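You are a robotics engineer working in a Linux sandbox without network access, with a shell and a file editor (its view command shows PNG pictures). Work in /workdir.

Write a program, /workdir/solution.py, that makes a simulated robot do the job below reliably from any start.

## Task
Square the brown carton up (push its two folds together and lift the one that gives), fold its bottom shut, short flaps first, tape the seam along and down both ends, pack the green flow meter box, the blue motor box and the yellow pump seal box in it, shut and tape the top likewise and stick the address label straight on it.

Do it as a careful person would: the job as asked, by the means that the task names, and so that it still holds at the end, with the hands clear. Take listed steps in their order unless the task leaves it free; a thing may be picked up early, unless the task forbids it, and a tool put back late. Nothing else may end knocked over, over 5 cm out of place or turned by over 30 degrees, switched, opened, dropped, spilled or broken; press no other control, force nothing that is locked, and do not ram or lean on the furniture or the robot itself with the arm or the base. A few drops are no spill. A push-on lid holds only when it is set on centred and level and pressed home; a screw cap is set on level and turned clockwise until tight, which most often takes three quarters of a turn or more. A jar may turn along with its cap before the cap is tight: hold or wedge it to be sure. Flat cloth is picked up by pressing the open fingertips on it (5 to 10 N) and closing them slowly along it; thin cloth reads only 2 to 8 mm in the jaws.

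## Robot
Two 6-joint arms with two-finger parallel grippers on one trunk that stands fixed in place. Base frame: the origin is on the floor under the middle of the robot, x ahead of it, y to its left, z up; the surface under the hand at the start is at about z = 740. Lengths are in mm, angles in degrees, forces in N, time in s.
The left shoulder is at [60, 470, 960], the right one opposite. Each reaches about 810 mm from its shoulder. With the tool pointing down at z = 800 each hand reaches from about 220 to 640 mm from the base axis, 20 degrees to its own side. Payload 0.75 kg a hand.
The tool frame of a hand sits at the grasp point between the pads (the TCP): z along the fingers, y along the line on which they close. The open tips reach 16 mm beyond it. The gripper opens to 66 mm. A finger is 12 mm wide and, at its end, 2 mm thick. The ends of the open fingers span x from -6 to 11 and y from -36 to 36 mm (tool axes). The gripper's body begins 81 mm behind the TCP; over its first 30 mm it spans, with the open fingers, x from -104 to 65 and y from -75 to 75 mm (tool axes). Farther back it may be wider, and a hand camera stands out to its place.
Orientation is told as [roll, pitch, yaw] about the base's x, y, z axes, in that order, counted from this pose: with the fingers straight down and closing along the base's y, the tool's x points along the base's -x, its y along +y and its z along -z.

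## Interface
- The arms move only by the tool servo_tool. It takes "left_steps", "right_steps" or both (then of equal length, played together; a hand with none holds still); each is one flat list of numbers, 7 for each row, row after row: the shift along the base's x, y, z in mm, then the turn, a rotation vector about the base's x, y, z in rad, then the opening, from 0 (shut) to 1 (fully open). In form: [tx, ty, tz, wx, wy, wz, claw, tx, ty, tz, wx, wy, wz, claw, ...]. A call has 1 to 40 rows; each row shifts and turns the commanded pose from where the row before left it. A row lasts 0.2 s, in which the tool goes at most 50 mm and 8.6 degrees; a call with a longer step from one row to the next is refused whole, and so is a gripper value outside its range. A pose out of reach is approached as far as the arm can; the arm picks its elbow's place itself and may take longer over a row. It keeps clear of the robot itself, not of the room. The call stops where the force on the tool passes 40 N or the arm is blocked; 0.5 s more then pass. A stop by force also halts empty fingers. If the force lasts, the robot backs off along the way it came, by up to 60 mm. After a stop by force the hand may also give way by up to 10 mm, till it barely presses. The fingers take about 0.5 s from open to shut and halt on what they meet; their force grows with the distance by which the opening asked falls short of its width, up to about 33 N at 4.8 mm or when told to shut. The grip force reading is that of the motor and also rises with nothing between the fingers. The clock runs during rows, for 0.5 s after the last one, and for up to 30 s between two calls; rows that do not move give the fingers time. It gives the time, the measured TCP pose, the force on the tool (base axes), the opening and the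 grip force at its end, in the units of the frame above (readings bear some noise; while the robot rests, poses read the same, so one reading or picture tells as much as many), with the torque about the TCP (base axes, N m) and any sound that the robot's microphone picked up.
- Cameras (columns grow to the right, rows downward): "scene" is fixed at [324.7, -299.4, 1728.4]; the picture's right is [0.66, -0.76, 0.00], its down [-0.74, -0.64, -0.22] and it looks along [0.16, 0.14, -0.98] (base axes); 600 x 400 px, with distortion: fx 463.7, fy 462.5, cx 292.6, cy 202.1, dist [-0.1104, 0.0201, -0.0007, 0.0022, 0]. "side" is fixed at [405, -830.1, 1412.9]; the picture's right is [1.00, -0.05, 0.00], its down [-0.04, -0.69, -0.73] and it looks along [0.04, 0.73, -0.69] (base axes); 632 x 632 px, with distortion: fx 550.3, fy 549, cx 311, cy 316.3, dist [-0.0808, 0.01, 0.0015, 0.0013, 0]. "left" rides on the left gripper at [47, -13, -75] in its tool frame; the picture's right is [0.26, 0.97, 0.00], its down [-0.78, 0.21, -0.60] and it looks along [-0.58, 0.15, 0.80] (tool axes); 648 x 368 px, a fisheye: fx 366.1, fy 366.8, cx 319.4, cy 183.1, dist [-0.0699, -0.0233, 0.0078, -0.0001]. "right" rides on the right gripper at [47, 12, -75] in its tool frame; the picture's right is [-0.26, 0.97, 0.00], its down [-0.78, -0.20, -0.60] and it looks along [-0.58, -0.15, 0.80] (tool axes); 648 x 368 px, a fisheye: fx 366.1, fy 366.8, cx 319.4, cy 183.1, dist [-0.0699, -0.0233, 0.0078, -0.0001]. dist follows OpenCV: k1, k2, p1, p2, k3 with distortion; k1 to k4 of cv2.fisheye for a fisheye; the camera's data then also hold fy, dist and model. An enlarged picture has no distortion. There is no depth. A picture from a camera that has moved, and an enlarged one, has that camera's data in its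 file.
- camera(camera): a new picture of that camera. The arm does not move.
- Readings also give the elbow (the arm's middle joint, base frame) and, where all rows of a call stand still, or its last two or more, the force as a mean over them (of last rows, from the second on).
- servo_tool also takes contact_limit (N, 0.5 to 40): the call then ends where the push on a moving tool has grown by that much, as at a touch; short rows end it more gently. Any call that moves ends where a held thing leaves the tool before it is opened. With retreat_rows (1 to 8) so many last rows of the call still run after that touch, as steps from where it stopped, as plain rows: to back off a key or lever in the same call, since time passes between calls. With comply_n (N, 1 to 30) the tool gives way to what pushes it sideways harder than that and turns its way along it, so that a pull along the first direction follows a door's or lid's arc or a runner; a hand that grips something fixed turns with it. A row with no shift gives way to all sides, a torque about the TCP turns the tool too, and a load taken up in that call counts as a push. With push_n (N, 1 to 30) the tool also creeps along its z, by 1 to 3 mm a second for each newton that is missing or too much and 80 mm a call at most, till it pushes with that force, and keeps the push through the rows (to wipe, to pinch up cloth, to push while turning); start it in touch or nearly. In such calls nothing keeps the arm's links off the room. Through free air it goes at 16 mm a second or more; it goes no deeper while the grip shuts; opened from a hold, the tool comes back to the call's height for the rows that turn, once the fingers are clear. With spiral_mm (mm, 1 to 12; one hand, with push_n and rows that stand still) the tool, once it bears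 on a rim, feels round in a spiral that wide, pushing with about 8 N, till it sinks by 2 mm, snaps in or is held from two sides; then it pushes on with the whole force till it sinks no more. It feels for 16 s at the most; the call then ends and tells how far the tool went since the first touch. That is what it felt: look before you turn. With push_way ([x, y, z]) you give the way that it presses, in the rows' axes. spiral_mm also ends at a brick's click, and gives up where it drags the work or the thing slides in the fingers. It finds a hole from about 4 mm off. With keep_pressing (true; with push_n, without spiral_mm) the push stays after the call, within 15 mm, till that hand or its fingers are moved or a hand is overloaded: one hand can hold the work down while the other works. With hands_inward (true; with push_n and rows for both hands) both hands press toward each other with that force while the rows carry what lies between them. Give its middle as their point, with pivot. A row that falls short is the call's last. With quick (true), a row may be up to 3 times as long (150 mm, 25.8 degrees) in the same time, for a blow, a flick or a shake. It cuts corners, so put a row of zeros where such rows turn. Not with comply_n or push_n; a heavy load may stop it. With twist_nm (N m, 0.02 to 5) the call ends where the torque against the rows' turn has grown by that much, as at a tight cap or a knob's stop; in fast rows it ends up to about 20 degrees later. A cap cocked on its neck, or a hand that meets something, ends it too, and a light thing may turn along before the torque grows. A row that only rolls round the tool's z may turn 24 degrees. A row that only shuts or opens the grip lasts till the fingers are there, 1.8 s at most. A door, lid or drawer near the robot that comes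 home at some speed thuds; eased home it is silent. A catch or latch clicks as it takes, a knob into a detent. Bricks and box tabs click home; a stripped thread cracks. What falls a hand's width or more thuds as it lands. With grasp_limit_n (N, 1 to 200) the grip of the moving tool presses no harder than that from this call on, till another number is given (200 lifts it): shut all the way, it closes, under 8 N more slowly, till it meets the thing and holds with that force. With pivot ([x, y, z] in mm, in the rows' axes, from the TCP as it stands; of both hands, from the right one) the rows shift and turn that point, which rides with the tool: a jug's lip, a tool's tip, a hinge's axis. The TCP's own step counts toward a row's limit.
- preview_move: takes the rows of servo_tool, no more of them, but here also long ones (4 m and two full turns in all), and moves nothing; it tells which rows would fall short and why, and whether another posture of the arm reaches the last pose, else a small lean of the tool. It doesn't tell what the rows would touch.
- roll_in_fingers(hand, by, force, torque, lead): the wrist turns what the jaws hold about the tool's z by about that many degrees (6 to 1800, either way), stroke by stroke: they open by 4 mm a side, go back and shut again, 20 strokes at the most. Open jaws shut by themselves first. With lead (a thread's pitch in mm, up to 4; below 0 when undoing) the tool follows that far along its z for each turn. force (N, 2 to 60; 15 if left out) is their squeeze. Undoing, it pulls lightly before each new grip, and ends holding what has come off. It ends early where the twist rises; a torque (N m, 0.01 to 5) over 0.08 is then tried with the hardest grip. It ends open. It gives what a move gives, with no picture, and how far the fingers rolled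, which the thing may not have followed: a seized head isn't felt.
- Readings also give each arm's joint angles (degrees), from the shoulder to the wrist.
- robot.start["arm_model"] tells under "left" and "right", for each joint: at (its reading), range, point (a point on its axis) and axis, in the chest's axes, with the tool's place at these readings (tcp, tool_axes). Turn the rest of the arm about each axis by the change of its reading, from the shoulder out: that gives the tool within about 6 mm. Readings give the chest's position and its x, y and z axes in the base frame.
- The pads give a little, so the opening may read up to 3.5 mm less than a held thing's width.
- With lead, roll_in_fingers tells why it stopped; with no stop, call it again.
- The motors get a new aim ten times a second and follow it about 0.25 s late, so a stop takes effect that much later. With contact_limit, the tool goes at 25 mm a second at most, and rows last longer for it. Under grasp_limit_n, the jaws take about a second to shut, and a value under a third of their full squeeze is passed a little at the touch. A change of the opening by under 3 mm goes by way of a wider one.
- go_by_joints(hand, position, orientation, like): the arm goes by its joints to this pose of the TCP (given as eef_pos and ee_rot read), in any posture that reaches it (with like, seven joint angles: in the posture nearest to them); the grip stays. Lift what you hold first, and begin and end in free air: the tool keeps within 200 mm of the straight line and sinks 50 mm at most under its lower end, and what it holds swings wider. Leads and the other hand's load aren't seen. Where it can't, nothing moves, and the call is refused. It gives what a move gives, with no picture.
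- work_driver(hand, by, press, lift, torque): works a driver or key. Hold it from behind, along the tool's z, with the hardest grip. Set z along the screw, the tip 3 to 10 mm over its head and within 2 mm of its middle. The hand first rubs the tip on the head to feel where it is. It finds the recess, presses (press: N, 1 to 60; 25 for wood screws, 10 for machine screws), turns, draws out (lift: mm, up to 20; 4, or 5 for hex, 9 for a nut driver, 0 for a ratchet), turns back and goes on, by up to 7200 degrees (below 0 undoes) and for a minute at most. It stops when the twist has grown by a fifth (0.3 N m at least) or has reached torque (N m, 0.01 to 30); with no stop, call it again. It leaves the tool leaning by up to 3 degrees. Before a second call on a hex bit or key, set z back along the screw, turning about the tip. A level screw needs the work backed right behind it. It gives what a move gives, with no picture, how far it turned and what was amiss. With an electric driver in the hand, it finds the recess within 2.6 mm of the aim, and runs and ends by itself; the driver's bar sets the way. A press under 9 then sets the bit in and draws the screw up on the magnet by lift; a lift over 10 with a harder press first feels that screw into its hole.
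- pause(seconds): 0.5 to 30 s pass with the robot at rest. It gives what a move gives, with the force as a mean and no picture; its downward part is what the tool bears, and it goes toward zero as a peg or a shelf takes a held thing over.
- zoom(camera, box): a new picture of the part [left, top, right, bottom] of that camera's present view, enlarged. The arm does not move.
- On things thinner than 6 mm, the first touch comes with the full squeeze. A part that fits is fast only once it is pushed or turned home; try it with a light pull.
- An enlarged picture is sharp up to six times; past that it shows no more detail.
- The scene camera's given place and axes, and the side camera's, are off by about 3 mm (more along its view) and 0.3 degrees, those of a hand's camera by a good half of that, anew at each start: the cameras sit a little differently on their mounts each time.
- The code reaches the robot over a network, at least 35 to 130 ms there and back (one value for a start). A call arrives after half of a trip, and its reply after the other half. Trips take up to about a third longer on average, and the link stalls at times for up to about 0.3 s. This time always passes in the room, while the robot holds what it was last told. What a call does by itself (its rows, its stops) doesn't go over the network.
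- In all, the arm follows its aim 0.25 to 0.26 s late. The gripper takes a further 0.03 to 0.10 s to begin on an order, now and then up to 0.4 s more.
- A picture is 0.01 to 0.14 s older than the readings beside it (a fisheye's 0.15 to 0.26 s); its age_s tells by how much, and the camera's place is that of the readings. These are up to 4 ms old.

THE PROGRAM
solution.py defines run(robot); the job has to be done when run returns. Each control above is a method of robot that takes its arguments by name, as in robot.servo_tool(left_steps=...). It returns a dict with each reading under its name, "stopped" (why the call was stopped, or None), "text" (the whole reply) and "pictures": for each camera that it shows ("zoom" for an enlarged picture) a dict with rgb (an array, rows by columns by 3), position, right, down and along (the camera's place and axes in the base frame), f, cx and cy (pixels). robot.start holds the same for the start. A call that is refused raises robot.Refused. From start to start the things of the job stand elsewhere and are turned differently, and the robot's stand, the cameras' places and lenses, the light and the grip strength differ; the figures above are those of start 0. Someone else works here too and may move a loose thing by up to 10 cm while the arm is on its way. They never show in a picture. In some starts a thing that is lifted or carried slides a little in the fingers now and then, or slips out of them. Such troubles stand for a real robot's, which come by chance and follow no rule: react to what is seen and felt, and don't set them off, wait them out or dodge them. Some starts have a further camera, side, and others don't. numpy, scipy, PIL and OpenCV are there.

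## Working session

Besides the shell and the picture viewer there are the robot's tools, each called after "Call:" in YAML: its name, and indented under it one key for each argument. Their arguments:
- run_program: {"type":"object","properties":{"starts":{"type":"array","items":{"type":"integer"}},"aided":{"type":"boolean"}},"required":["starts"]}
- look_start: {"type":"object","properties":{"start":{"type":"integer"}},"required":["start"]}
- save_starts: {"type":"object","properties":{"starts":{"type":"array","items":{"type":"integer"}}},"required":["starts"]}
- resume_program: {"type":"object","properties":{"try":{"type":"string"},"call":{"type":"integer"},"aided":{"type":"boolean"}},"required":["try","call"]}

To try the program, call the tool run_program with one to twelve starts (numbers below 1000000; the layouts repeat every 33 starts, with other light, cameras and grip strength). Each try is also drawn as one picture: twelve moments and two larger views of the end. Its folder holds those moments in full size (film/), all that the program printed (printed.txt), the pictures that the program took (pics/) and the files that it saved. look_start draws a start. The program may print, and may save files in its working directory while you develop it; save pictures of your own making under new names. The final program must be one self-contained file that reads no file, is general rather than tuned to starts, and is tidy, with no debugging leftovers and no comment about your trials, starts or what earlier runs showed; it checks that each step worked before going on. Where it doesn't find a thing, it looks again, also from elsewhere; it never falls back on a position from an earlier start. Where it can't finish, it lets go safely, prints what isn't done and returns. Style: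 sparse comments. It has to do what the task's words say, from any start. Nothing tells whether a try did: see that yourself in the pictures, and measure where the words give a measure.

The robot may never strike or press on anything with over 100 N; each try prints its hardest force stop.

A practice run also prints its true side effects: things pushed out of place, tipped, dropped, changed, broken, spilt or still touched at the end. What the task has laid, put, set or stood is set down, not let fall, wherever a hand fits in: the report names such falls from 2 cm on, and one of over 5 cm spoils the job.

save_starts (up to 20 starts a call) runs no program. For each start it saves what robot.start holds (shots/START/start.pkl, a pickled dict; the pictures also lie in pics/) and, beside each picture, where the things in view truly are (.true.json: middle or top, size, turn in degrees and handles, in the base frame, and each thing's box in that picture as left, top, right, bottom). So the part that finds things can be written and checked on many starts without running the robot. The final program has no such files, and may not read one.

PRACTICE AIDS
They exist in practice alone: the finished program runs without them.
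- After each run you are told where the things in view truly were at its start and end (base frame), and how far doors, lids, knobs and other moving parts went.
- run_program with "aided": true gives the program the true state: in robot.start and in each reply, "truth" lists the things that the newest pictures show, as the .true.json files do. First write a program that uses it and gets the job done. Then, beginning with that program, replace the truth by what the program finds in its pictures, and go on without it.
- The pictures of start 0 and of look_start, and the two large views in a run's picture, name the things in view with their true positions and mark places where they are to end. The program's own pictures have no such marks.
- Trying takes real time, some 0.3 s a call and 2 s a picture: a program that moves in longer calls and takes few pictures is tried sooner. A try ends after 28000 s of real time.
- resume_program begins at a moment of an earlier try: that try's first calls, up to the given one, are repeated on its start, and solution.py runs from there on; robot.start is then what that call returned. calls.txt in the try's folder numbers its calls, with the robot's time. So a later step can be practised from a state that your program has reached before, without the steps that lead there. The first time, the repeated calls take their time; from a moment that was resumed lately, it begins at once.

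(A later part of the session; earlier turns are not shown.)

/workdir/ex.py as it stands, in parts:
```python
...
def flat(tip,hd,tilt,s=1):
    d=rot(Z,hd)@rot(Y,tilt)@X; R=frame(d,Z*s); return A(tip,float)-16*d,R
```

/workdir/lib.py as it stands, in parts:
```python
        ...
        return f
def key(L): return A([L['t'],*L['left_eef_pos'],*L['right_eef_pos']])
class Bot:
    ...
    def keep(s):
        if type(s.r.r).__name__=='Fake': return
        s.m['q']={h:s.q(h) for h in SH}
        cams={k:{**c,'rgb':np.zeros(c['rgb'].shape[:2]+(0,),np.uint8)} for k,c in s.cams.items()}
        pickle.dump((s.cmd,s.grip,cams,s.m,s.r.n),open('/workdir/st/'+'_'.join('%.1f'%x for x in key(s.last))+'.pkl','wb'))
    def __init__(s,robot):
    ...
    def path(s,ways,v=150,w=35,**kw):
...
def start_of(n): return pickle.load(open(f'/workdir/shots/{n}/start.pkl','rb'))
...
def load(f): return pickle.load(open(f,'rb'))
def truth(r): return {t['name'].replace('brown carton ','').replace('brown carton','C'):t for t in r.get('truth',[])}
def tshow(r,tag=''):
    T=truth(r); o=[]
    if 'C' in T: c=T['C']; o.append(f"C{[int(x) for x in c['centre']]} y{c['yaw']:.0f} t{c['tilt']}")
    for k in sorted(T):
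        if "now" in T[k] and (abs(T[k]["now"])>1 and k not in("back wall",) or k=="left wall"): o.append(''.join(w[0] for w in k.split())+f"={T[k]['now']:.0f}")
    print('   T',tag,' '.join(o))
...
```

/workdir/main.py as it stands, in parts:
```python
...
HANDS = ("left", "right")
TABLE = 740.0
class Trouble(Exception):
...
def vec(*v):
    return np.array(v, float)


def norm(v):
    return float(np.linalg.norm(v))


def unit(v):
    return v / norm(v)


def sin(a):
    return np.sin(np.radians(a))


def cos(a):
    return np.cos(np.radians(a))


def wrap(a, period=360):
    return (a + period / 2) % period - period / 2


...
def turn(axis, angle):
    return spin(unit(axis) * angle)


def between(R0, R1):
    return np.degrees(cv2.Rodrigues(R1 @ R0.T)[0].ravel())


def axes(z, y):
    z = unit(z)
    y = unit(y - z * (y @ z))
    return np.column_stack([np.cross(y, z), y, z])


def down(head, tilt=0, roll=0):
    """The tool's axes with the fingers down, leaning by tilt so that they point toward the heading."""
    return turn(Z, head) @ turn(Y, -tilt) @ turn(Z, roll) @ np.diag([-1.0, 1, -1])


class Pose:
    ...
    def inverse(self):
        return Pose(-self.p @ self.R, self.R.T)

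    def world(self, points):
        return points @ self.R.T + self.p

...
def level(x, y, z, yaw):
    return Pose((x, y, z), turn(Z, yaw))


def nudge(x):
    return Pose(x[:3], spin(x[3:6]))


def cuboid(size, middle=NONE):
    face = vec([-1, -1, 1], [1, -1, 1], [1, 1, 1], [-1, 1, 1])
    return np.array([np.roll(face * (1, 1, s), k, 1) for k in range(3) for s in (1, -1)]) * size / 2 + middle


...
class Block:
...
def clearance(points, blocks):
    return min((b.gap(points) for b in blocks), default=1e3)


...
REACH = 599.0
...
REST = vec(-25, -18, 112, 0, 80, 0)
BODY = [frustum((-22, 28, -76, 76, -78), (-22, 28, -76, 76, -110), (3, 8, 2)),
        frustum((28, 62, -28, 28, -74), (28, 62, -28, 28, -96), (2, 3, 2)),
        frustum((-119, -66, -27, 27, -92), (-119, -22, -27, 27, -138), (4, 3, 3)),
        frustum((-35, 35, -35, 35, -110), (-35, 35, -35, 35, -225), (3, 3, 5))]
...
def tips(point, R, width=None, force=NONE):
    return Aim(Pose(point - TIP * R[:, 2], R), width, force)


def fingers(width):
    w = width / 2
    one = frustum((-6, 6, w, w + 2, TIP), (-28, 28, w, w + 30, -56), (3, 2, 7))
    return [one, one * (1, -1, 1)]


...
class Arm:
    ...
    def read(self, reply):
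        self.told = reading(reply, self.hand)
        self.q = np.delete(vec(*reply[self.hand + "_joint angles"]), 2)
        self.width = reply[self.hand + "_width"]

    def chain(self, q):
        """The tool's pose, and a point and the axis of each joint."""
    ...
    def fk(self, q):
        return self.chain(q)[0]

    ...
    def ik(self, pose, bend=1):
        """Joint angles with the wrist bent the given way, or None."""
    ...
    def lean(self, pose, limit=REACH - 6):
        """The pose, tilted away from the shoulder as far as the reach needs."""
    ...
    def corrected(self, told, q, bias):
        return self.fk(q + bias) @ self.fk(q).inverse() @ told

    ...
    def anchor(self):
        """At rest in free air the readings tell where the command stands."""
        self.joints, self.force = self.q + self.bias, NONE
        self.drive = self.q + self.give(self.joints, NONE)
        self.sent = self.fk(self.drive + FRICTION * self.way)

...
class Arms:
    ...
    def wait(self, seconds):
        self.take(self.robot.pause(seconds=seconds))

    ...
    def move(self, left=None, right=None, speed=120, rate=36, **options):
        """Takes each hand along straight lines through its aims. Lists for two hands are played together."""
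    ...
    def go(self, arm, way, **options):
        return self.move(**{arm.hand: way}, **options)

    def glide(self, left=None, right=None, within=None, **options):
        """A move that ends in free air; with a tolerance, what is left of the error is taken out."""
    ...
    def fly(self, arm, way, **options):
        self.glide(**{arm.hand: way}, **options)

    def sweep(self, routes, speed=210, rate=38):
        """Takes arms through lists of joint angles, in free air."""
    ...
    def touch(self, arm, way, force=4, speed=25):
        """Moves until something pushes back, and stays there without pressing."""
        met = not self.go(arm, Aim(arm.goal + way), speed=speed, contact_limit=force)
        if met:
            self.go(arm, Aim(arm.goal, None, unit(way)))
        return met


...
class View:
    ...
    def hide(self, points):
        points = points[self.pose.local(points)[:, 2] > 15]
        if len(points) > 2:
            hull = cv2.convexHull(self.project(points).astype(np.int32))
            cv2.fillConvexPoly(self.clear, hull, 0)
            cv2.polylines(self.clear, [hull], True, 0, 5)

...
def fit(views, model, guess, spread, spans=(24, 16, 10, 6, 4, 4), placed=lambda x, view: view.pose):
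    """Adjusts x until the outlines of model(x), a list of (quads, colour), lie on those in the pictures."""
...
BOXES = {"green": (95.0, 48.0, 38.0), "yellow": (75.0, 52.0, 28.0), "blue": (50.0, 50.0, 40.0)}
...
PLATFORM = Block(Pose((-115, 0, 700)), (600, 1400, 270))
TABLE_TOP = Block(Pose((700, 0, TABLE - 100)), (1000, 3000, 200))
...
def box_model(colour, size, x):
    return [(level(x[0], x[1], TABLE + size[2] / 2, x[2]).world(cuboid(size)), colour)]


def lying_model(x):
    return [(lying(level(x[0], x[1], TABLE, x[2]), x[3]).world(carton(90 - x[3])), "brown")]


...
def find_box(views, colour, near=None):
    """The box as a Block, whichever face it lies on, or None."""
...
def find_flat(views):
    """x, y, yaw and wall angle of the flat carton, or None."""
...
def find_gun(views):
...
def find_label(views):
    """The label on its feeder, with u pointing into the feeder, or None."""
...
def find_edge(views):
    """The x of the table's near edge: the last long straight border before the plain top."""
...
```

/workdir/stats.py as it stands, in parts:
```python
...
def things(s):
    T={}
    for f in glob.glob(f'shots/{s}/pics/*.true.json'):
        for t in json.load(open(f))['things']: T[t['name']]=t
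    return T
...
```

```bash
cd /workdir; cat > src/e_eyes.py <<'E'

# ---------------------------------------------------------------- looking and finding the way

class Eyes(Arms):
    def __init__(self, robot):
        super().__init__(robot)
        self.fixed = {name: np.zeros(6) for name in robot.start["pictures"] if name not in HANDS}
        self.greys = {}
        self.things = {}

    def placed(self, view, error):
        if view.name in HANDS:
            return getattr(self, view.name).corrected(view.told, view.q, error[:6]) @ nudge(error[6:])
        return view.told @ nudge(error)

    def error_of(self, name):
        arm = getattr(self, name, None)
        return np.r_[arm.bias, arm.mount] if arm else self.fixed[name]

    def view(self, name):
        view = View(name, self.robot.camera(camera=name)["pictures"][name], self.greys.get(name))
        view.q = getattr(self, name).q if name in HANDS else None
        view.pose = self.placed(view, self.error_of(name))
        for arm in self.both:
            tool, joints, _ = arm.chain(arm.q + arm.bias)
            for part in fingers(arm.width) + BODY * (name != arm.hand):
                view.hide(tool.world(part))
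            for a, b in ((joints[1], joints[2]), (joints[2], joints[3])) * (name != arm.hand):
                view.hide(np.vstack([cuboid((66, 66, 66), end).reshape(-1, 3) for end in (a, b)]))
        return view

    def look(self, *arms):
        return [self.view(name) for name in [*self.fixed, *(arm.hand for arm in arms)]]

    def obstacles(self, *without):
        return [PLATFORM] + [block for name, block in self.things.items() if name not in without]

    def room(self, arm, route, blocks):
        """The least gap that the hand keeps on its way through these joint angles."""
        cloud, gap = arm.cloud(), 1e3
        for q0, q1 in zip(route, route[1:]):
            for q in np.linspace(q0, q1, int(np.abs(q1 - q0).max() / 4) + 2)[1:]:
                gap = min(gap, clearance(arm.fk(q).world(cloud), blocks))
        return gap

    def route(self, arm, goal, *without):
        """Joint angles that lead to the goal, over the things and clear of the other hand."""
        start, other = arm.joints, self.right if arm is self.left else self.left
        blocks = self.obstacles(*without) + [TABLE_TOP, Block(other.pose @ Pose((-28, 0, -110)), (190, 160, 250))]
        need = min(20, *(clearance(arm.fk(q).world(arm.cloud()), blocks) - 4 for q in (start, goal)))
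        ups = [[arm.ik(arm.lean(arm.fk(q) + Z * up), np.sign(q[4])) for up in (70, 150, 240)] for q in (start, goal)]
        routes = [[]] + [[q] for pair in zip(*ups) for q in pair] + [list(pair) for pair in zip(*ups)]
        routes += [[a, REST * (1, 1, 1, 1, np.sign(goal[4]), 1), b] for a, b in zip(*ups)]
        best = None
        for via in (r for r in routes if all(q is not None for q in r)):
            gap = self.room(arm, [start] + via + [goal], blocks)
            if gap >= need:
                return via + [goal]
            best = max(best or (gap, via), (gap, via), key=lambda r: r[0])
        if best[0] < min(need, 0):
            raise Trouble("the %s hand has no free way to %s" % (arm.hand, arm.fk(goal).p.round()))
        return best[1] + [goal]

    def travel(self, left=None, right=None, without=(), **options):
        routes = {}
        for arm, aim in zip(self.both, (left, right)):
            if aim:
                goal = arm.ik(arm.lean(aim.pose, REACH), np.sign(arm.joints[4]))
                if goal is None:
                    raise Trouble("the %s hand cannot reach %s" % (arm.hand, aim.pose.p.round()))
                routes[arm] = self.route(arm, goal, *without)
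                arm.opening = arm.opening if aim.width is None else aim.width
        self.sweep(routes, **options)

    def send(self, arm, aim, *without, **options):
        self.travel(**{arm.hand: aim}, without=without, **options)

    def rest(self, *arms):
        self.sweep({arm: self.route(arm, REST) for arm in arms or self.both})

    def outlooks(self, arm, target, count):
        """Postures on the arm's own side, as unlike as can be, in which its camera faces the target."""
        found = []
        for x, y, z, roll in itertools.product((230, 330, 430, 530), (100, 220, 340), (980, 1070, 1160),
                                               (-70, -35, 0, 35, 70)):
            eye = vec(x, -70 - arm.side * y, z)
            along = unit(target - eye)
            pose = Pose(eye, turn(along, roll) @ axes(along, -Z)) @ arm.lens.inverse()
            q, cloud = arm.ik(pose), pose.world(arm.cloud())
            if q is None or q[4] < 20 or np.abs(q[3::2]).max() > 115 or q[1] < -30 or norm(target - eye) > 560:
                continue
            if cloud[:, 2].min() > self.skyline() + 60 and (-arm.side * (cloud[:, 1] + 70)).min() > 25:
                found += [q] * (cloud[:, 0].max() < 640)
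        chosen = [arm.joints]
        while found and len(chosen) <= count:
            chosen.append(max(found, key=lambda q: min(norm((q - c) * (1.5, 1.5, 1.5, 1, 1, 0.5)) for c in chosen)))
        tour = chosen[:1]
        while len(tour) < len(chosen):
            tour.append(min((q for q in chosen if not any(q is t for t in tour)), key=lambda q: norm(q - tour[-1])))
        return tour[1:]

    def skyline(self):
        return max(block.pose.p[2] + block.size[2] / 2 for block in self.obstacles())

    def search(self, finder, where, what):
        """What the finder makes of the fixed cameras' pictures, else of the hands' from several places."""
        views = self.look()
        found = finder(views)
        for arm in sorted(self.both, key=lambda a: norm(a.shoulder - where)) if found is None else ():
            for q in self.outlooks(arm, where, 3):
                self.sweep({arm: self.route(arm, q)})
                found = finder([self.view(arm.hand)] + views)
                if found is not None:
                    break
            self.rest(arm)
            if found is not None:
                return found
            views = self.look()
        found = finder(views) if found is None else found
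        if found is None:
            raise Trouble("cannot find " + what)
        return found

    def calibrate(self, views, flat, boxes):
        """Finds the arms' joint bias and the cameras' true places that make all views of the things agree."""
        spread = {name: [2, 1.5, 1.5, 3.5, 3, 3.5] + [1.5] * 3 + [0.2] * 3 for name in HANDS}
        spread.update({name: [3, 3, 5, 0.3, 0.3, 0.3] for name in self.fixed})
        first = 4 + 3 * len(boxes)
        ends = np.cumsum([first] + [len(s) for s in spread.values()])
        part = {name: slice(a, b) for name, a, b in zip(spread, ends, ends[1:])}

        def model(x):
            return lying_model(x) + [box_model(colour, box.size, x[4 + 3 * i:])[0]
                                     for i, (colour, box) in enumerate(boxes.items())]

        guess = np.r_[flat, [n for box in boxes.values() for n in (*box.pose.p[:2], box.pose.yaw)]]
        found = fit(views, model, np.r_[guess, np.zeros(ends[-1] - first)],
                    [10, 10, 2, 0.4] + [10, 10, 5] * len(boxes) + sum(spread.values(), []),
                    (60, 45, 34, 24, 16, 10, 6, 5, 4), lambda x, view: self.placed(view, x[part[view.name]]))
        return found, {name: found.x[s] for name, s in part.items()}

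E
./mk; cat > t1.py <<'E'
from main import *
import lib, time, sys
from stats import things
class R:
    def __init__(s,n): s.start=lib.start_of(n)
    def camera(s,camera): return s.start
np.set_printoptions(precision=0,suppress=True,linewidth=200)
for n in range(int(sys.argv[1]),int(sys.argv[2])):
    e=Eyes(R(n)); V=e.look(); T=things(n); t0=time.time(); o=[]
    if len(sys.argv)>3: V=V[:1]
    def d(name,xy,yaw,per):
        t=T.get(name)
        return '?' if t is None else '%.0f/%.0f'%(norm(np.array(xy[:2])-t['centre'][:2]),wrap(yaw-t['yaw'],per))
    f=find_flat(V); o.append('C '+('-' if f is None else d('brown carton',f,f[2],360)))
    for c,nm in (('green','green flow meter box'),('yellow','yellow pump seal box'),('blue','blue motor box')):
        b=find_box(V,c); o.append(c[0]+' '+('-' if b is None else d(nm,b.pose.p,b.pose.yaw,90 if c=='blue' else 180)+'!'*(b.size[2]!=BOXES[c][2])))
    g=find_gun(V); o.append('T '+('-' if g is None else d('red tape gun',g.p,g.yaw,360)+'(%.0f)'%g.yaw))
    l=find_label(V); o.append('L '+('-' if l is None else d('address label',l.p,l.yaw+90,180)))
    print(n,*o,find_edge(V),'%.1fs'%(time.time()-t0))
E
(./py t1.py 0 17 > /tmp/o1 2>&1 & ./py t1.py 17 33 > /tmp/o2 2>&1; wait; cat /tmp/o1 /tmp/o2)
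```

```text
Traceback (most recent call last):
  File "/workdir/t1.py", line 16, in <module>
    b=find_box(V,c); o.append(c[0]+' '+('-' if b is None else d(nm,b.pose.p,b.pose.yaw,90 if c=='blue' else 180)+'!'*(b.size[2]!=BOXES[c][2])))
                                                                                                                 ~~~^^~~~~~~~~~~~~~~~~~~~~~~~
TypeError: can't multiply sequence by non-int of type 'numpy.bool'
Traceback (most recent call last):
  File "/workdir/t1.py", line 16, in <module>
    b=find_box(V,c); o.append(c[0]+' '+('-' if b is None else d(nm,b.pose.p,b.pose.yaw,90 if c=='blue' else 180)+'!'*(b.size[2]!=BOXES[c][2])))
                                                                                                                 ~~~^^~~~~~~~~~~~~~~~~~~~~~~~
TypeError: can't multiply sequence by non-int of type 'numpy.bool'
```

```bash
cd /workdir; sed -i "s/'!'\*(b.size\[2\]!=BOXES\[c\]\[2\])/'!'*int(b.size[2]!=BOXES[c][2])/" t1.py; export OMP_NUM_THREADS=1; (./py t1.py 0 17 > /tmp/o1 2>&1 & ./py t1.py 17 33 > /tmp/o2 2>&1; wait; cat /tmp/o1 /tmp/o2)
```

```text
0 C 4/-1 g 7/1 y 7/-0 b 8/3 T ?(38) L - 238.0 1.6s
1 C 2/-0 g 3/0! y 5/1 b 4/4 T 3/7(20) L 3/-0 262.0 1.4s
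2 C 5/0 g 1/-0 y 4/1 b 1/5 T ?(23) L 5/-0 236.0 1.8s
3 C 3/-0 g 4/0 y 2/1 b - T ?(10) L 3/0 280.0 1.0s
4 C 4/0 g - y 2/0 b 4/-10 T ?(8) L 2/-1 284.0 2.2s
5 C 2/-0 g 8/-1 y - b - T 13/1(11) L - 238.0 1.5s
6 C 4/-0 g 15/-1 y - b 4/1! T ?(10) L - 284.0 2.1s
7 C 4/-0 g - y 3/-0 b 1/0 T ?(-4) L 2/-0 236.0 1.8s
8 C ? g - y - b - T ?(-14) L - 232.0 2.8s
9 C 4/-0 g - y 6/-0 b 8/-0! T ?(-13) L 3/0 234.0 1.8s
10 C 3/-1 g 6/2 y - b 6/0 T ?(3) L 2/-0 230.0 2.1s
11 C 4/0 g 2/-0 y 2/0 b 3/-4 T ?(-7) L 3/-0 234.0 1.2s
12 C 3/-0 g - y 4/0 b 3/-6 T ?(23) L 4/0 234.0 1.9s
13 C 3/-0 g 8/-0 y 9/1 b 10/1 T ?(17) L 6/-1 280.0 1.4s
14 C 4/-0 g - y 4/-1 b 7/2! T ?(-9) L 4/0 232.0 1.8s
15 C 3/0 g 6/-1 y - b 29/-0 T ?(20) L - 236.0 2.3s
16 C - g 1/0 y 1/0 b 1/-2 T 4/-0(12) L 2/-0 286.0 1.7s
17 C ? g - y 6/-1 b 6/1 T ?(-2) L - 282.0 2.1s
18 C 6/-0 g 7/-1 y 7/-1 b 6/-0 T ?(19) L - 208.0 1.4s
19 C 5/1 g 6/-1! y 5/-0 b 6/0 T 6/0(4) L 6/-0 236.0 1.4s
20 C 2/-1 g - y 3/-1 b 13/1 T ?(3) L 2/0 284.0 1.8s
21 C 2/-0 g - y - b - T 2/1(11) L 2/0 234.0 2.5s
22 C 6/1 g 5/0 y - b 4/-3! T ?(8) L 5/-0 234.0 1.8s
23 C 5/-1 g - y 3/-0 b 1/-1 T ?(13) L 6/0 232.0 1.7s
24 C 1/0 g 2/4 y 2/-0 b - T ?(11) L 3/1 206.0 1.4s
25 C 3/1 g - y 5/0 b 3/-8 T ?(-2) L 3/1 230.0 1.1s
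26 C 2/-1 g 7/-1 y 1/0 b - T ?(10) L 24/0 272.0 1.6s
27 C 3/0 g 2/2 y - b - T ?(10) L 3/-0 282.0 2.6s
28 C - g 33/85! y 5/3 b - T ?(4) L 7/1 276.0 2.2s
29 C ? g 4/0! y - b 3/0! T 3/1(11) L 20/-89 236.0 2.2s
30 C 3/0 g 3/-1! y 4/0 b 4/0 T ?(9) L 4/-0 234.0 1.4s
31 C 6/-0 g - y 12/-1 b 6/-0 T ?(27) L 6/-1 232.0 1.8s
32 C 2/0 g 4/0 y 4/-1 b 4/-1 T ?(10) L 2/-0 282.0 1.3s
```

```bash
cd /workdir; cat > dev.py <<'E'
import sys,os,glob,pickle,time,traceback
sys.path.insert(0,'/workdir')
os.environ.setdefault('OMP_NUM_THREADS','1')
import numpy as np, cv2
import main
from main import *
np.set_printoptions(precision=1,suppress=True,linewidth=200)
def I(v): return ' '.join('%.0f'%x for x in np.ravel(v))
def log(*a):
    with open('log.txt','a') as f: print(*a,file=f)
class Proxy:
    def __init__(s,r): s.r=r; s.n=0; s.last=r.start; s.truth={}; s.fresh={}; s.t=r.start['t']; s.hook=None
    def __getattr__(s,k):
        if k in('Refused','start'): return getattr(s.r,k)
        def f(**kw):
            s.n+=1; o=getattr(s.r,k)(**kw)
            if 'left_width' in o: s.last=o; s.t=o['t']
            s.fresh={t['name'].replace('brown carton ','').replace('brown carton','C'):t for t in o.get('truth',[])}; s.truth.update(s.fresh)
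            return o
        return f
def key(L): return np.array([L['t'],*L['left_eef_pos'],*L['right_eef_pos']])
def slim(v):
    w=copy.copy(v); w.maps={}; w.hue=w.strength=w.light=None; w.clear=v.clear.astype(np.uint8); return w
def fat(w):
    v=View(w.name,w.data,w.grey); v.pose=w.pose; v.q=w.q; v.clear=w.clear.astype(np.float32); return v
class DevMixin:
    quiet=False
    def tstr(s):
        T=s.robot.fresh; o=[]
        if 'C' in T and 'back wall' in T:
            c=(np.array(T['C']['centre'])+T['back wall']['centre'])/2; o.append(f"c {I(c)} y{T['C']['yaw']:.0f} t{T['C']['tilt']}")
        elif 'C' in T: o.append(f"C {I(T['C']['centre'])} y{T['C']['yaw']:.0f}")
        for k in sorted(T):
            if 'now' in T[k] and (('flap' in k and abs(T[k]['now'])>2) or k=='left wall'): o.append(''.join(w[0] for w in k.split()[:2])+'=%.0f'%T[k]['now'])
        return ' '.join(o)
    def play(s,tracks,**o):
        goal={a:a.fk(t[-1][0]) for a,t in tracks.items()}
        try: ok=super().play(tracks,**o)
        finally:
            st=sys._getframe(1)
            while st.f_back and st.f_code.co_name in('move','go','glide','fly','sweep','travel','send','grip','touch','rest','play'): st=st.f_back
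            log(f"#{s.robot.n} {s.robot.t:.0f}s {st.f_code.co_name}:{st.f_lineno}",*[f"{a.hand[0].upper()} {I(goal[a].p)} e {I(a.pose.p-goal[a].p)} r{norm(between(goal[a].R,a.pose.R)):.0f} w{a.width:.0f}"+(f" F {I(tracks[a][-1][2])}" if norm(tracks[a][-1][2]) else '')+' |' for a in tracks],s.tstr(),'STOP' if s.robot.last['stopped'] else '',*re.findall('heard.*',s.robot.last['text']))
        return ok
    def view(s,name):
        v=super().view(name); os.makedirs('views',exist_ok=True)
        pickle.dump((slim(v),s.robot.fresh),open(f'views/{s.robot.n:03d}_{name}.pkl','wb')); return v
    def mark(s,name):
        s.wait(.5); r=s.robot; s.robot=None
        pickle.dump((s.__dict__,r.n,name),open('/workdir/st/'+'_'.join('%.1f'%x for x in key(r.last))+'.pk2','wb')); s.robot=r
        log('MARK',name,r.n,'t %.0f'%r.t)
    @classmethod
    def begin(cls,robot):
        r=Proxy(robot)
        if robot.start['t']==0: return cls(r),None
        f=min(glob.glob('/workdir/st/*.pk2'),key=lambda f:np.abs(np.array([float(x) for x in os.path.basename(f)[:-4].split('_')])-key(robot.start)).sum())
        s=cls.__new__(cls); s.__dict__,r.n,name=pickle.load(open(f,'rb')); s.robot=r; log('RESUME',name,f,key(robot.start)); return s,name
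E
cat > solution.py <<'E'
import sys; sys.path.insert(0,'/workdir')
from dev import *
class D(DevMixin,Eyes): pass
def run(robot):
    s,_=D.begin(robot)
    s.things['all']=Block(Pose((500,0,780)),(600,2000,80))
    s.rest(); V=s.look(); flat=find_flat(V); boxes={c:b for c in BOXES for b in [find_box(V,c)] if b}
    T=vec(flat[0]+40*cos(flat[2]),flat[1]+40*sin(flat[2]),TABLE)
    tours={a:s.outlooks(a,T+(0,60,0) if a is s.left else T,7) for a in s.both}
    for i in range(7):
        s.sweep({a:s.route(a,t[i]) for a,t in tours.items()}); s.wait(.5)
        V+=[s.view(h) for h in HANDS]
    s.rest()
    t0=time.time(); f,E=s.calibrate(V,flat,boxes); log('cal',f.share,f.length,f.x[:13],E,time.time()-t0)
    for a in s.both: a.bias,a.mount=E[a.hand][:6],E[a.hand][6:]; a.anchor()
    for k in s.fixed: s.fixed[k]=E[k]
    s.things={}; s.mark('cal')
    def see(tag):
        x=find_flat(s.look()); log(tag,x,s.robot.truth.get('C',{}).get('centre'),s.robot.truth.get('C',{}).get('yaw')); return level(x[0],x[1],TABLE,x[2])
    F=see('flat'); R=down(F.yaw+90,10,0); p=F(80,0,11)
    s.send(s.right,tips(p+Z*50,R,66)); s.fly(s.right,tips(p+Z*20,R),within=1.5); s.touch(s.right,-Z*40); log('touch',s.right.tip)
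    s.go(s.right,tips(p,R,None,-Z*10)); s.go(s.right,tips(p+X*40,R,None,-Z*10+X*5),speed=40); s.go(s.right,tips(p+X*40,R)); s.fly(s.right,tips(p+X*40+Z*80,R)); s.rest(s.right)
    F=see('one'); G=F@Pose((80,0,0))@level(-0,30*0,0,15)@Pose((-80,0,0))
    def W(P,up,f): return dict(left=tips(P(-70,0,10+up),down(-55,32),0,-Z*f),right=tips(P(220,0,11+up),down(30,10),0,-Z*f))
    s.travel(**W(F,50,0)); s.glide(**W(F,20,0),within=1.5)
    for a in s.both: s.touch(a,-Z*40); log('touch',a.tip)
    s.move(**W(F,0,10)); s.move(**W(G,0,10),speed=30); s.move(**W(G,0,0)); s.glide(**W(G,80,0)); s.rest(); log('want',G.p,G.yaw); see('two')
E
cat > rl <<'E'
#!/bin/bash
# rl run start [grep]
r=${1:-$(ls /workdir/runs | tail -1 | cut -d_ -f1)}
for d in /workdir/runs/${r}_start${2:-*}; do echo "== $(basename $d)"; grep -E -- "${3:-.}" $d/log.txt | cut -c1-${W:-220}; done
E
chmod +x rl
cat > t1.py <<'E'
from dev import *
import lib
class R:
    def __init__(s,n): s.start=lib.start_of(n)
for n in (0,5,7):
    e=Eyes(R(n)); e.things['all']=Block(Pose((500,0,780)),(600,2000,80))
    for a in e.both:
        t0=time.time(); print(e.route(a,REST)); a.joints=REST
        for q in e.outlooks(a,vec(430,-200,740),7): print(a.hand,I(q),I(a.fk(q).p),len(e.route(a,q))); a.joints=q
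        print(time.time()-t0)
    break
E
./py t1.py
```

```text
[array([-25., -18., 112.,   0.,  80.,   0.])]Traceback (most recent call last):
  File "/workdir/t1.py", line 9, in <module>
    for q in e.outlooks(a,vec(430,-200,740),7): print(a.hand,I(q),I(a.fk(q).p),len(e.route(a,q))); a.joints=q
             ~~~~~~~~~~^^^^^^^^^^^^^^^^^^^^^^^
  File "/workdir/main.py", line 794, in outlooks
    found += [q] * (cloud[:, 0].max() < 640)
             ~~~~^~~~~~~~~~~~~~~~~~~~~~~~~~~
TypeError: can't multiply sequence by non-int of type 'numpy.bool'
```

```bash
cd /workdir; python3 - <<'E'
import re
p='src/e_eyes.py'; s=open(p).read()
s=s.replace("""            if cloud[:, 2].min() > self.skyline() + 60 and (-arm.side * (cloud[:, 1] + 70)).min() > 25:
                found += [q] * (cloud[:, 0].max() < 640)
""","""            own_side = (-arm.side * (cloud[:, 1] + 70)).min() > 25
            if own_side and cloud[:, 2].min() > self.skyline() + 50 and cloud[:, 0].max() < 640:
                found.append(q)
""")
open(p,'w').write(s)
E
./mk; wc -l main.py; ./py t1.py
```

```text
843 main.py
[array([-25., -18., 112.,   0.,  80.,   0.])]
left 25 32 84 82 81 25 425 83 1013 1
left 27 39 44 62 105 31 423 93 1093 1
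left 34 45 55 73 57 97 509 -25 1004 1
left 48 13 90 64 41 67 345 -17 1087 1
left 42 -1 127 92 50 -6 258 87 1015 1
left 62 -7 112 -57 29 -83 352 94 1096 1
left 83 0 125 -89 54 -25 270 92 1017 1
0.12023234367370605
[array([-25., -18., 112.,   0.,  80.,   0.])]
right -8 -3 104 47 104 14 345 -367 1082 1
right -19 -19 143 59 86 -6 268 -363 1004 1
right -6 -26 153 96 45 65 356 -361 999 1
right 14 -22 124 52 54 76 351 -267 1076 1
right -7 15 100 63 69 98 511 -360 998 1
right -7 38 51 62 119 62 509 -367 1084 1
right 80 -8 135 -82 57 -94 280 -174 996 1
0.12223267555236816
```

Call:
run_program:
  starts: [0,5,6,11,19,23]
  aided: true

```text
start 0: the program crashed; ended at 68 s after 47 calls; force stops 0; side effects: none; picture: runs/061_start0/film.png
truly, at the start (base frame, mm): brown carton middle [444.0, -203.0, 742.0], turned -72.0 degrees; green flow meter box middle [384.0, -13.0, 759.0], turned 19.0 degrees; brown carton inside top [402.0, -216.0, 823.0], turned -72.0 degrees; blue motor box middle [574.0, -26.0, 760.0], turned -4.0 degrees; yellow pump seal box middle [324.0, 103.0, 754.0], turned 104.0 degrees; address label middle [533.0, 118.0, 815.0], turned -97.0 degrees; label feeder middle [566.0, 113.0, 777.0], turned -97.0 degrees; brown carton left bottom flap middle [353.0, -205.0, 748.0], turned to 0.0 degrees (shut 90.0, open 0.0); brown carton front bottom flap middle [357.0, -230.0, 742.0], turned to 0.0 degrees (shut 90.0, open 0.0); brown carton left wall middle [437.0, -179.0, 748.0], turned to 2.0 degrees (shut 90.0, open 0.0); brown carton left top flap middle [520.0, -152.0, 748.0], turned to 0.0 degrees (shut 90.0, open 0.0); brown carton back bottom flap middle [406.0, -383.0, 751.0], turned to 0.0 degrees (shut 90.0, open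 0.0); brown carton front top flap middle [531.0, -175.0, 742.0], turned to 0.0 degrees (shut 90.0, open 0.0); brown carton back wall middle [493.0, -355.0, 751.0], turned to 178.0 degrees (shut 90.0, open 0.0); brown carton right bottom flap middle [417.0, -405.0, 745.0], turned to -0.0 degrees (shut 90.0, open 0.0); brown carton right wall middle [500.0, -379.0, 745.0], turned to 2.0 degrees (shut 90.0, open 0.0)
truly, at the end (base frame, mm): brown carton middle [471.0, -208.0, 742.0], turned -70.0 degrees; green flow meter box middle [384.0, -13.0, 759.0], turned 19.0 degrees; brown carton inside top [429.0, -224.0, 823.0], turned -70.0 degrees; blue motor box middle [574.0, -26.0, 760.0], turned -4.0 degrees; yellow pump seal box middle [324.0, 103.0, 754.0], turned 104.0 degrees; address label middle [533.0, 118.0, 815.0], turned -97.0 degrees; red tape gun middle [476.0, -626.0, 769.0], turned 37.0 degrees; brown carton right bottom flap middle [453.0, -412.0, 745.0], turned to -0.0 degrees (shut 90.0, open 0.0); brown carton back bottom flap middle [441.0, -390.0, 751.0], turned to 0.0 degrees (shut 90.0, open 0.0); torn diaphragm middle [370.0, 860.0, 748.0], turned -90.0 degrees; brown carton right wall middle [535.0, -382.0, 745.0], turned to 2.0 degrees (shut 90.0, open 0.0); brown carton back wall middle [526.0, -358.0, 751.0], turned to 178.0 degrees (shut 90.0, open 0.0)
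truly, parts that move: brown carton left bottom flap turns from 90 (shut) to 0 (open) degrees: 0 at the start, 0 to 0 on the way, 0 at the end; brown carton front bottom flap turns from 90 (shut) to 0 (open) degrees: 0 at the start, 0 to 0 on the way, 0 at the end; brown carton left wall turns from 90 (shut) to 0 (open) degrees: 2 at the start, 2 to 2 on the way, 2 at the end; brown carton left top flap turns from 90 (shut) to 0 (open) degrees: 0 at the start, 0 to 0 on the way, 0 at the end; brown carton back bottom flap turns from 90 (shut) to 0 (open) degrees: 0 at the start, 0 to 0 on the way, 0 at the end; brown carton front top flap turns from 90 (shut) to 0 (open) degrees: 0 at the start, 0 to 0 on the way, 0 at the end; brown carton back wall turns from 90 (shut) to 0 (open) degrees: 178 at the start, 178 to 178 on the way, 178 at the end; brown carton right bottom flap turns from 90 (shut) to 0 (open) degrees: -0 at the start, -0 to -0 on the way, -0 at the end
Traceback (most recent call last):
  File "solution.py", line 25, in run
    s.travel(**W(F,50,0)); s.glide(**W(F,20,0),within=1.5)
    ~~~~~~~~^^^^^^^^^^^^^
  File "/workdir/main.py", line 771, in travel
    raise Trouble("the %s hand cannot reach %s" % (arm.hand, aim.pose.p.round()))
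main.Trouble: the left hand cannot reach [ 446. -132.  814.]

start 5: the program ran to its end; ended at 101 s after 62 calls; force stops 0; side effects: none; picture: runs/061_start5/film.png
truly, at the start (base frame, mm): brown carton middle [380.0, -180.0, 742.0], turned -90.0 degrees; green flow meter box middle [337.0, 102.0, 759.0], turned -162.0 degrees; brown carton inside top [335.0, -180.0, 823.0], turned -90.0 degrees; blue motor box middle [365.0, 189.0, 760.0], turned -115.0 degrees; yellow pump seal box middle [535.0, -29.0, 754.0], turned -147.0 degrees; address label middle [468.0, 110.0, 815.0], turned -90.0 degrees; brown carton back wall middle [380.0, -340.0, 751.0], turned to 178.0 degrees (shut 90.0, open 0.0); brown carton back top flap middle [471.0, -340.0, 751.0], turned to 0.0 degrees (shut 90.0, open 0.0); brown carton back bottom flap middle [289.0, -340.0, 751.0], turned to 0.0 degrees (shut 90.0, open 0.0); label feeder middle [501.0, 110.0, 777.0], turned -90.0 degrees; brown carton left wall middle [380.0, -155.0, 748.0], turned to 2.0 degrees (shut 90.0, open 0.0); brown carton front top flap middle [471.0, -180.0, 742.0], turned to 0.0 degrees (shut 90.0, open 0.0); brown carton left top flap middle [467.0, -155.0, 748.0], turned to 0.0 degrees (shut 90.0, open 0.0); brown carton front bottom flap middle [289.0, -180.0, 742.0], turned to 0.0 degrees (shut 90.0, open 0.0); brown carton left bottom flap middle [293.0, -155.0, 748.0], turned to 0.0 degrees (shut 90.0, open 0.0); red tape gun middle [399.0, -616.0, 769.0], turned 10.0 degrees
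truly, at the end (base frame, mm): brown carton middle [412.0, -183.0, 742.0], turned -77.0 degrees; green flow meter box middle [337.0, 102.0, 759.0], turned -162.0 degrees; brown carton inside top [369.0, -193.0, 823.0], turned -77.0 degrees; blue motor box middle [365.0, 189.0, 760.0], turned -115.0 degrees; yellow pump seal box middle [531.0, -19.0, 754.0], turned -160.0 degrees; address label middle [468.0, 110.0, 815.0], turned -90.0 degrees; red tape gun middle [399.0, -616.0, 769.0], turned 10.0 degrees; brown carton right bottom flap middle [369.0, -383.0, 745.0], turned to -0.0 degrees (shut 90.0, open 0.0); brown carton back bottom flap middle [360.0, -359.0, 751.0], turned to 0.0 degrees (shut 90.0, open 0.0); brown carton right wall middle [454.0, -363.0, 745.0], turned to 2.0 degrees (shut 90.0, open 0.0); brown carton back wall middle [449.0, -338.0, 751.0], turned to 178.0 degrees (shut 90.0, open 0.0)
truly, parts that move: brown carton back wall turns from 90 (shut) to 0 (open) degrees: 178 at the start, 178 to 178 on the way, 178 at the end; brown carton back top flap turns from 90 (shut) to 0 (open) degrees: 0 at the start, 0 to 0 on the way, 0 at the end; brown carton back bottom flap turns from 90 (shut) to 0 (open) degrees: 0 at the start, 0 to 0 on the way, 0 at the end; brown carton left wall turns from 90 (shut) to 0 (open) degrees: 2 at the start, 2 to 2 on the way, 2 at the end; brown carton front top flap turns from 90 (shut) to 0 (open) degrees: 0 at the start, 0 to 0 on the way, 0 at the end; brown carton left top flap turns from 90 (shut) to 0 (open) degrees: 0 at the start, 0 to 0 on the way, 0 at the end; brown carton front bottom flap turns from 90 (shut) to 0 (open) degrees: 0 at the start, 0 to 0.1 on the way, 0.1 at the end; brown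 carton left bottom flap turns from 90 (shut) to 0 (open) degrees: 0 at the start, 0 to 0 on the way, 0 at the end

start 6: the program ran to its end; ended at 101 s after 65 calls; force stops 0; side effects: none; picture: runs/061_start6/film.png
truly, at the start (base frame, mm): brown carton middle [480.0, -130.0, 742.0], turned -90.0 degrees; green flow meter box middle [340.0, 173.0, 759.0], turned 74.0 degrees; brown carton inside top [435.0, -130.0, 823.0], turned -90.0 degrees; blue motor box middle [580.0, 19.0, 760.0], turned 104.0 degrees; yellow pump seal box middle [415.0, 55.0, 754.0], turned 104.0 degrees; address label middle [568.0, 160.0, 815.0], turned -90.0 degrees; brown carton back bottom flap middle [389.0, -290.0, 751.0], turned to 0.0 degrees (shut 90.0, open 0.0); brown carton right bottom flap middle [393.0, -315.0, 745.0], turned to -0.0 degrees (shut 90.0, open 0.0); brown carton front bottom flap middle [389.0, -130.0, 742.0], turned to 0.0 degrees (shut 90.0, open 0.0); brown carton left bottom flap middle [393.0, -105.0, 748.0], turned to 0.0 degrees (shut 90.0, open 0.0); brown carton back wall middle [480.0, -290.0, 751.0], turned to 178.0 degrees (shut 90.0, open 0.0); brown carton right wall middle [480.0, -315.0, 745.0], turned to 2.0 degrees (shut 90.0, open 0.0); brown carton left wall middle [480.0, -105.0, 748.0], turned to 2.0 degrees (shut 90.0, open 0.0); brown carton back top flap middle [571.0, -290.0, 751.0], turned to 0.0 degrees (shut 90.0, open 0.0); label feeder middle [601.0, 160.0, 777.0], turned -90.0 degrees; brown carton right top flap middle [568.0, -315.0, 745.0], turned to -0.0 degrees (shut 90.0, open 0.0)
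truly, at the end (base frame, mm): brown carton middle [474.0, -127.0, 742.0], turned -79.0 degrees; green flow meter box middle [340.0, 173.0, 759.0], turned 74.0 degrees; brown carton inside top [430.0, -136.0, 823.0], turned -79.0 degrees; blue motor box middle [578.0, 23.0, 760.0], turned 99.0 degrees; yellow pump seal box middle [415.0, 55.0, 754.0], turned 104.0 degrees; address label middle [568.0, 160.0, 815.0], turned -90.0 degrees; red tape gun middle [499.0, -566.0, 769.0], turned 10.0 degrees; brown carton right bottom flap middle [424.0, -326.0, 745.0], turned to 0.0 degrees (shut 90.0, open 0.0); brown carton back bottom flap middle [415.0, -302.0, 751.0], turned to 0.0 degrees (shut 90.0, open 0.0); brown carton right wall middle [510.0, -309.0, 745.0], turned to 2.0 degrees (shut 90.0, open 0.0)
truly, parts that move: brown carton back bottom flap turns from 90 (shut) to 0 (open) degrees: 0 at the start, 0 to 0 on the way, 0 at the end; brown carton right bottom flap turns from 90 (shut) to 0 (open) degrees: -0 at the start, -0 to -0 on the way, 0 at the end; brown carton front bottom flap turns from 90 (shut) to 0 (open) degrees: 0 at the start, 0 to 0.1 on the way, 0.1 at the end; brown carton left bottom flap turns from 90 (shut) to 0 (open) degrees: 0 at the start, 0 to 0 on the way, 0 at the end; brown carton back wall turns from 90 (shut) to 0 (open) degrees: 178 at the start, 178 to 178 on the way, 178 at the end; brown carton right wall turns from 90 (shut) to 0 (open) degrees: 2 at the start, 2 to 2 on the way, 2 at the end; brown carton left wall turns from 90 (shut) to 0 (open) degrees: 2 at the start, 2 to 2 on the way, 2 at the end; brown carton back top flap turns from 90 (shut) to 0 (open) degrees: 0 at the start, 0 to 0 on the way, 0 at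 the end

start 11: the program ran to its end; ended at 94 s after 63 calls; force stops 0; side effects: none; picture: runs/061_start11/film.png
truly, at the start (base frame, mm): brown carton middle [390.0, -139.0, 742.0], turned -92.0 degrees; green flow meter box middle [351.0, 129.0, 759.0], turned -3.0 degrees; brown carton inside top [346.0, -138.0, 823.0], turned -92.0 degrees; blue motor box middle [428.0, 18.0, 760.0], turned 27.0 degrees; yellow pump seal box middle [437.0, 229.0, 754.0], turned 64.0 degrees; address label middle [561.0, 178.0, 815.0], turned -115.0 degrees; brown carton left bottom flap middle [304.0, -112.0, 748.0], turned to 0.0 degrees (shut 90.0, open 0.0); brown carton front bottom flap middle [299.0, -137.0, 742.0], turned to 0.0 degrees (shut 90.0, open 0.0); brown carton left wall middle [391.0, -114.0, 748.0], turned to 2.0 degrees (shut 90.0, open 0.0); brown carton back bottom flap middle [295.0, -296.0, 751.0], turned to 0.0 degrees (shut 90.0, open 0.0); brown carton back wall middle [386.0, -299.0, 751.0], turned to 178.0 degrees (shut 90.0, open 0.0); brown carton left top flap middle [478.0, -116.0, 748.0], turned to 0.0 degrees (shut 90.0, open 0.0); brown carton front top flap middle [482.0, -142.0, 742.0], turned to 0.0 degrees (shut 90.0, open 0.0); label feeder middle [591.0, 165.0, 777.0], turned -115.0 degrees; brown carton back top flap middle [477.0, -301.0, 751.0], turned to 0.0 degrees (shut 90.0, open 0.0)
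truly, at the end (base frame, mm): brown carton middle [417.0, -137.0, 742.0], turned -80.0 degrees; green flow meter box middle [351.0, 129.0, 759.0], turned -3.0 degrees; brown carton inside top [373.0, -145.0, 823.0], turned -80.0 degrees; blue motor box middle [428.0, 18.0, 760.0], turned 27.0 degrees; yellow pump seal box middle [437.0, 229.0, 754.0], turned 64.0 degrees; address label middle [561.0, 178.0, 815.0], turned -115.0 degrees; red tape gun middle [465.0, -555.0, 769.0], turned -8.0 degrees; brown carton right bottom flap middle [364.0, -335.0, 745.0], turned to -0.0 degrees (shut 90.0, open 0.0); brown carton back bottom flap middle [356.0, -311.0, 751.0], turned to 0.0 degrees (shut 90.0, open 0.0); brown carton right wall middle [450.0, -319.0, 745.0], turned to 2.0 degrees (shut 90.0, open 0.0); brown carton back wall middle [445.0, -295.0, 751.0], turned to 178.0 degrees (shut 90.0, open 0.0); torn diaphragm middle [370.0, 910.0, 748.0], turned -90.0 degrees
truly, parts that move: brown carton left bottom flap turns from 90 (shut) to 0 (open) degrees: 0 at the start, 0 to 0 on the way, 0 at the end; brown carton front bottom flap turns from 90 (shut) to 0 (open) degrees: 0 at the start, 0 to 0.1 on the way, 0.1 at the end; brown carton left wall turns from 90 (shut) to 0 (open) degrees: 2 at the start, 2 to 2 on the way, 2 at the end; brown carton back bottom flap turns from 90 (shut) to 0 (open) degrees: 0 at the start, 0 to 0 on the way, 0 at the end; brown carton back wall turns from 90 (shut) to 0 (open) degrees: 178 at the start, 178 to 178 on the way, 178 at the end; brown carton left top flap turns from 90 (shut) to 0 (open) degrees: 0 at the start, 0 to 0 on the way, 0 at the end; brown carton front top flap turns from 90 (shut) to 0 (open)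 degrees: 0 at the start, 0 to 0.1 on the way, 0.1 at the end; brown carton back top flap turns from 90 (shut) to 0 (open) degrees: 0 at the start, 0 to 0 on the way, 0 at the end

start 19: the program crashed; ended at 74 s after 47 calls; force stops 0; side effects: none; picture: runs/061_start19/film.png
truly, at the start (base frame, mm): brown carton middle [383.0, -273.0, 742.0], turned -79.0 degrees; green flow meter box middle [441.0, 19.0, 759.0], turned 75.0 degrees; brown carton inside top [339.0, -281.0, 823.0], turned -79.0 degrees; blue motor box middle [298.0, -30.0, 760.0], turned -116.0 degrees; yellow pump seal box middle [539.0, -86.0, 754.0], turned 55.0 degrees; address label middle [538.0, 47.0, 815.0], turned -88.0 degrees; brown carton back wall middle [414.0, -430.0, 751.0], turned to 178.0 degrees (shut 90.0, open 0.0); brown carton back top flap middle [503.0, -413.0, 751.0], turned to 0.0 degrees (shut 90.0, open 0.0); brown carton front top flap middle [473.0, -256.0, 742.0], turned to 0.0 degrees (shut 90.0, open 0.0); brown carton back bottom flap middle [324.0, -447.0, 751.0], turned to 0.0 degrees (shut 90.0, open 0.0); brown carton left top flap middle [464.0, -232.0, 748.0], turned to 0.0 degrees (shut 90.0, open 0.0); brown carton left wall middle [378.0, -248.0, 748.0], turned to 2.0 degrees (shut 90.0, open 0.0); brown carton front bottom flap middle [294.0, -290.0, 742.0], turned to 0.0 degrees (shut 90.0, open 0.0); brown carton left bottom flap middle [293.0, -265.0, 748.0], turned to 0.0 degrees (shut 90.0, open 0.0); label feeder middle [571.0, 48.0, 777.0], turned -88.0 degrees; red tape gun middle [464.0, -634.0, 769.0], turned 4.0 degrees
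truly, at the end (base frame, mm): brown carton middle [416.0, -275.0, 742.0], turned -74.0 degrees; green flow meter box middle [441.0, 19.0, 759.0], turned 75.0 degrees; brown carton inside top [373.0, -287.0, 823.0], turned -74.0 degrees; blue motor box middle [298.0, -30.0, 760.0], turned -116.0 degrees; yellow pump seal box middle [539.0, -86.0, 754.0], turned 55.0 degrees; address label middle [538.0, 47.0, 815.0], turned -88.0 degrees; red tape gun middle [464.0, -634.0, 769.0], turned 4.0 degrees; brown carton back bottom flap middle [371.0, -453.0, 751.0], turned to 0.0 degrees (shut 90.0, open 0.0); brown carton back wall middle [459.0, -429.0, 751.0], turned to 178.0 degrees (shut 90.0, open 0.0); brown carton back top flap middle [547.0, -404.0, 751.0], turned to 0.0 degrees (shut 90.0, open 0.0); brown carton front bottom flap middle [328.0, -299.0, 742.0], turned to 0.0 degrees (shut 90.0, open 0.0); brown carton left bottom flap middle [325.0, -274.0, 748.0], turned to 0.0 degrees (shut 90.0, open 0.0)
truly, parts that move: brown carton back wall turns from 90 (shut) to 0 (open) degrees: 178 at the start, 178 to 178 on the way, 178 at the end; brown carton back top flap turns from 90 (shut) to 0 (open) degrees: 0 at the start, 0 to 0 on the way, 0 at the end; brown carton front top flap turns from 90 (shut) to 0 (open) degrees: 0 at the start, 0 to 0 on the way, 0 at the end; brown carton back bottom flap turns from 90 (shut) to 0 (open) degrees: 0 at the start, 0 to 0 on the way, 0 at the end; brown carton left top flap turns from 90 (shut) to 0 (open) degrees: 0 at the start, 0 to 0 on the way, 0 at the end; brown carton left wall turns from 90 (shut) to 0 (open) degrees: 2 at the start, 2 to 2 on the way, 2 at the end; brown carton front bottom flap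 turns from 90 (shut) to 0 (open) degrees: 0 at the start, 0 to 0 on the way, 0 at the end; brown carton left bottom flap turns from 90 (shut) to 0 (open) degrees: 0 at the start, 0 to 0 on the way, 0 at the end
Traceback (most recent call last):
  File "solution.py", line 25, in run
    s.travel(**W(F,50,0)); s.glide(**W(F,20,0),within=1.5)
    ~~~~~~~~^^^^^^^^^^^^^
  File "/workdir/main.py", line 771, in travel
    raise Trouble("the %s hand cannot reach %s" % (arm.hand, aim.pose.p.round()))
main.Trouble: the left hand cannot reach [ 397. -194.  814.]

start 23: the program ran to its end; ended at 95 s after 63 calls; force stops 0; side effects: none; picture: runs/061_start23/film.png
truly, at the start (base frame, mm): brown carton middle [393.0, -111.0, 742.0], turned -83.0 degrees; green flow meter box middle [318.0, 151.0, 759.0], turned -5.0 degrees; brown carton inside top [349.0, -116.0, 823.0], turned -83.0 degrees; blue motor box middle [423.0, 85.0, 760.0], turned -162.0 degrees; yellow pump seal box middle [320.0, 236.0, 754.0], turned 99.0 degrees; address label middle [525.0, 134.0, 815.0], turned -110.0 degrees; brown carton left bottom flap middle [303.0, -96.0, 748.0], turned to 0.0 degrees (shut 90.0, open 0.0); brown carton left wall middle [390.0, -86.0, 748.0], turned to 2.0 degrees (shut 90.0, open 0.0); brown carton front bottom flap middle [303.0, -121.0, 742.0], turned to 0.0 degrees (shut 90.0, open 0.0); brown carton left top flap middle [477.0, -75.0, 748.0], turned to 0.0 degrees (shut 90.0, open 0.0); brown carton front top flap middle [484.0, -100.0, 742.0], turned to 0.0 degrees (shut 90.0, open 0.0); brown carton back bottom flap middle [322.0, -280.0, 751.0], turned to 0.0 degrees (shut 90.0, open 0.0); brown carton back wall middle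 [413.0, -269.0, 751.0], turned to 178.0 degrees (shut 90.0, open 0.0); brown carton back top flap middle [503.0, -258.0, 751.0], turned to 0.0 degrees (shut 90.0, open 0.0); label feeder middle [556.0, 123.0, 777.0], turned -110.0 degrees
truly, at the end (base frame, mm): brown carton middle [428.0, -117.0, 742.0], turned -79.0 degrees; green flow meter box middle [318.0, 151.0, 759.0], turned -5.0 degrees; brown carton inside top [384.0, -126.0, 823.0], turned -79.0 degrees; blue motor box middle [423.0, 85.0, 760.0], turned -162.0 degrees; yellow pump seal box middle [320.0, 236.0, 754.0], turned 99.0 degrees; address label middle [525.0, 134.0, 815.0], turned -110.0 degrees; red tape gun middle [474.0, -530.0, 769.0], turned 11.0 degrees; brown carton right bottom flap middle [377.0, -316.0, 745.0], turned to -0.0 degrees (shut 90.0, open 0.0); brown carton back bottom flap middle [369.0, -292.0, 751.0], turned to 0.0 degrees (shut 90.0, open 0.0); torn diaphragm middle [370.0, 910.0, 748.0], turned -90.0 degrees; brown carton right wall middle [463.0, -299.0, 745.0], turned to 2.0 degrees (shut 90.0, open 0.0)
truly, parts that move: brown carton left bottom flap turns from 90 (shut) to 0 (open) degrees: 0 at the start, 0 to 0 on the way, 0 at the end; brown carton left wall turns from 90 (shut) to 0 (open) degrees: 2 at the start, 2 to 2 on the way, 2 at the end; brown carton front bottom flap turns from 90 (shut) to 0 (open) degrees: 0 at the start, 0 to 0.1 on the way, 0.1 at the end; brown carton left top flap turns from 90 (shut) to 0 (open) degrees: 0 at the start, 0 to 0 on the way, 0 at the end; brown carton front top flap turns from 90 (shut) to 0 (open) degrees: 0 at the start, 0 to 0.1 on the way, 0.1 at the end; brown carton back bottom flap turns from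 90 (shut) to 0 (open) degrees: 0 at the start, 0 to 0 on the way, 0 at the end; brown carton back wall turns from 90 (shut) to 0 (open) degrees: 178 at the start, 178 to 178 on the way, 178 at the end; brown carton back top flap turns from 90 (shut) to 0 (open) degrees: 0 at the start, 0 to 0 on the way, 0 at the end
```

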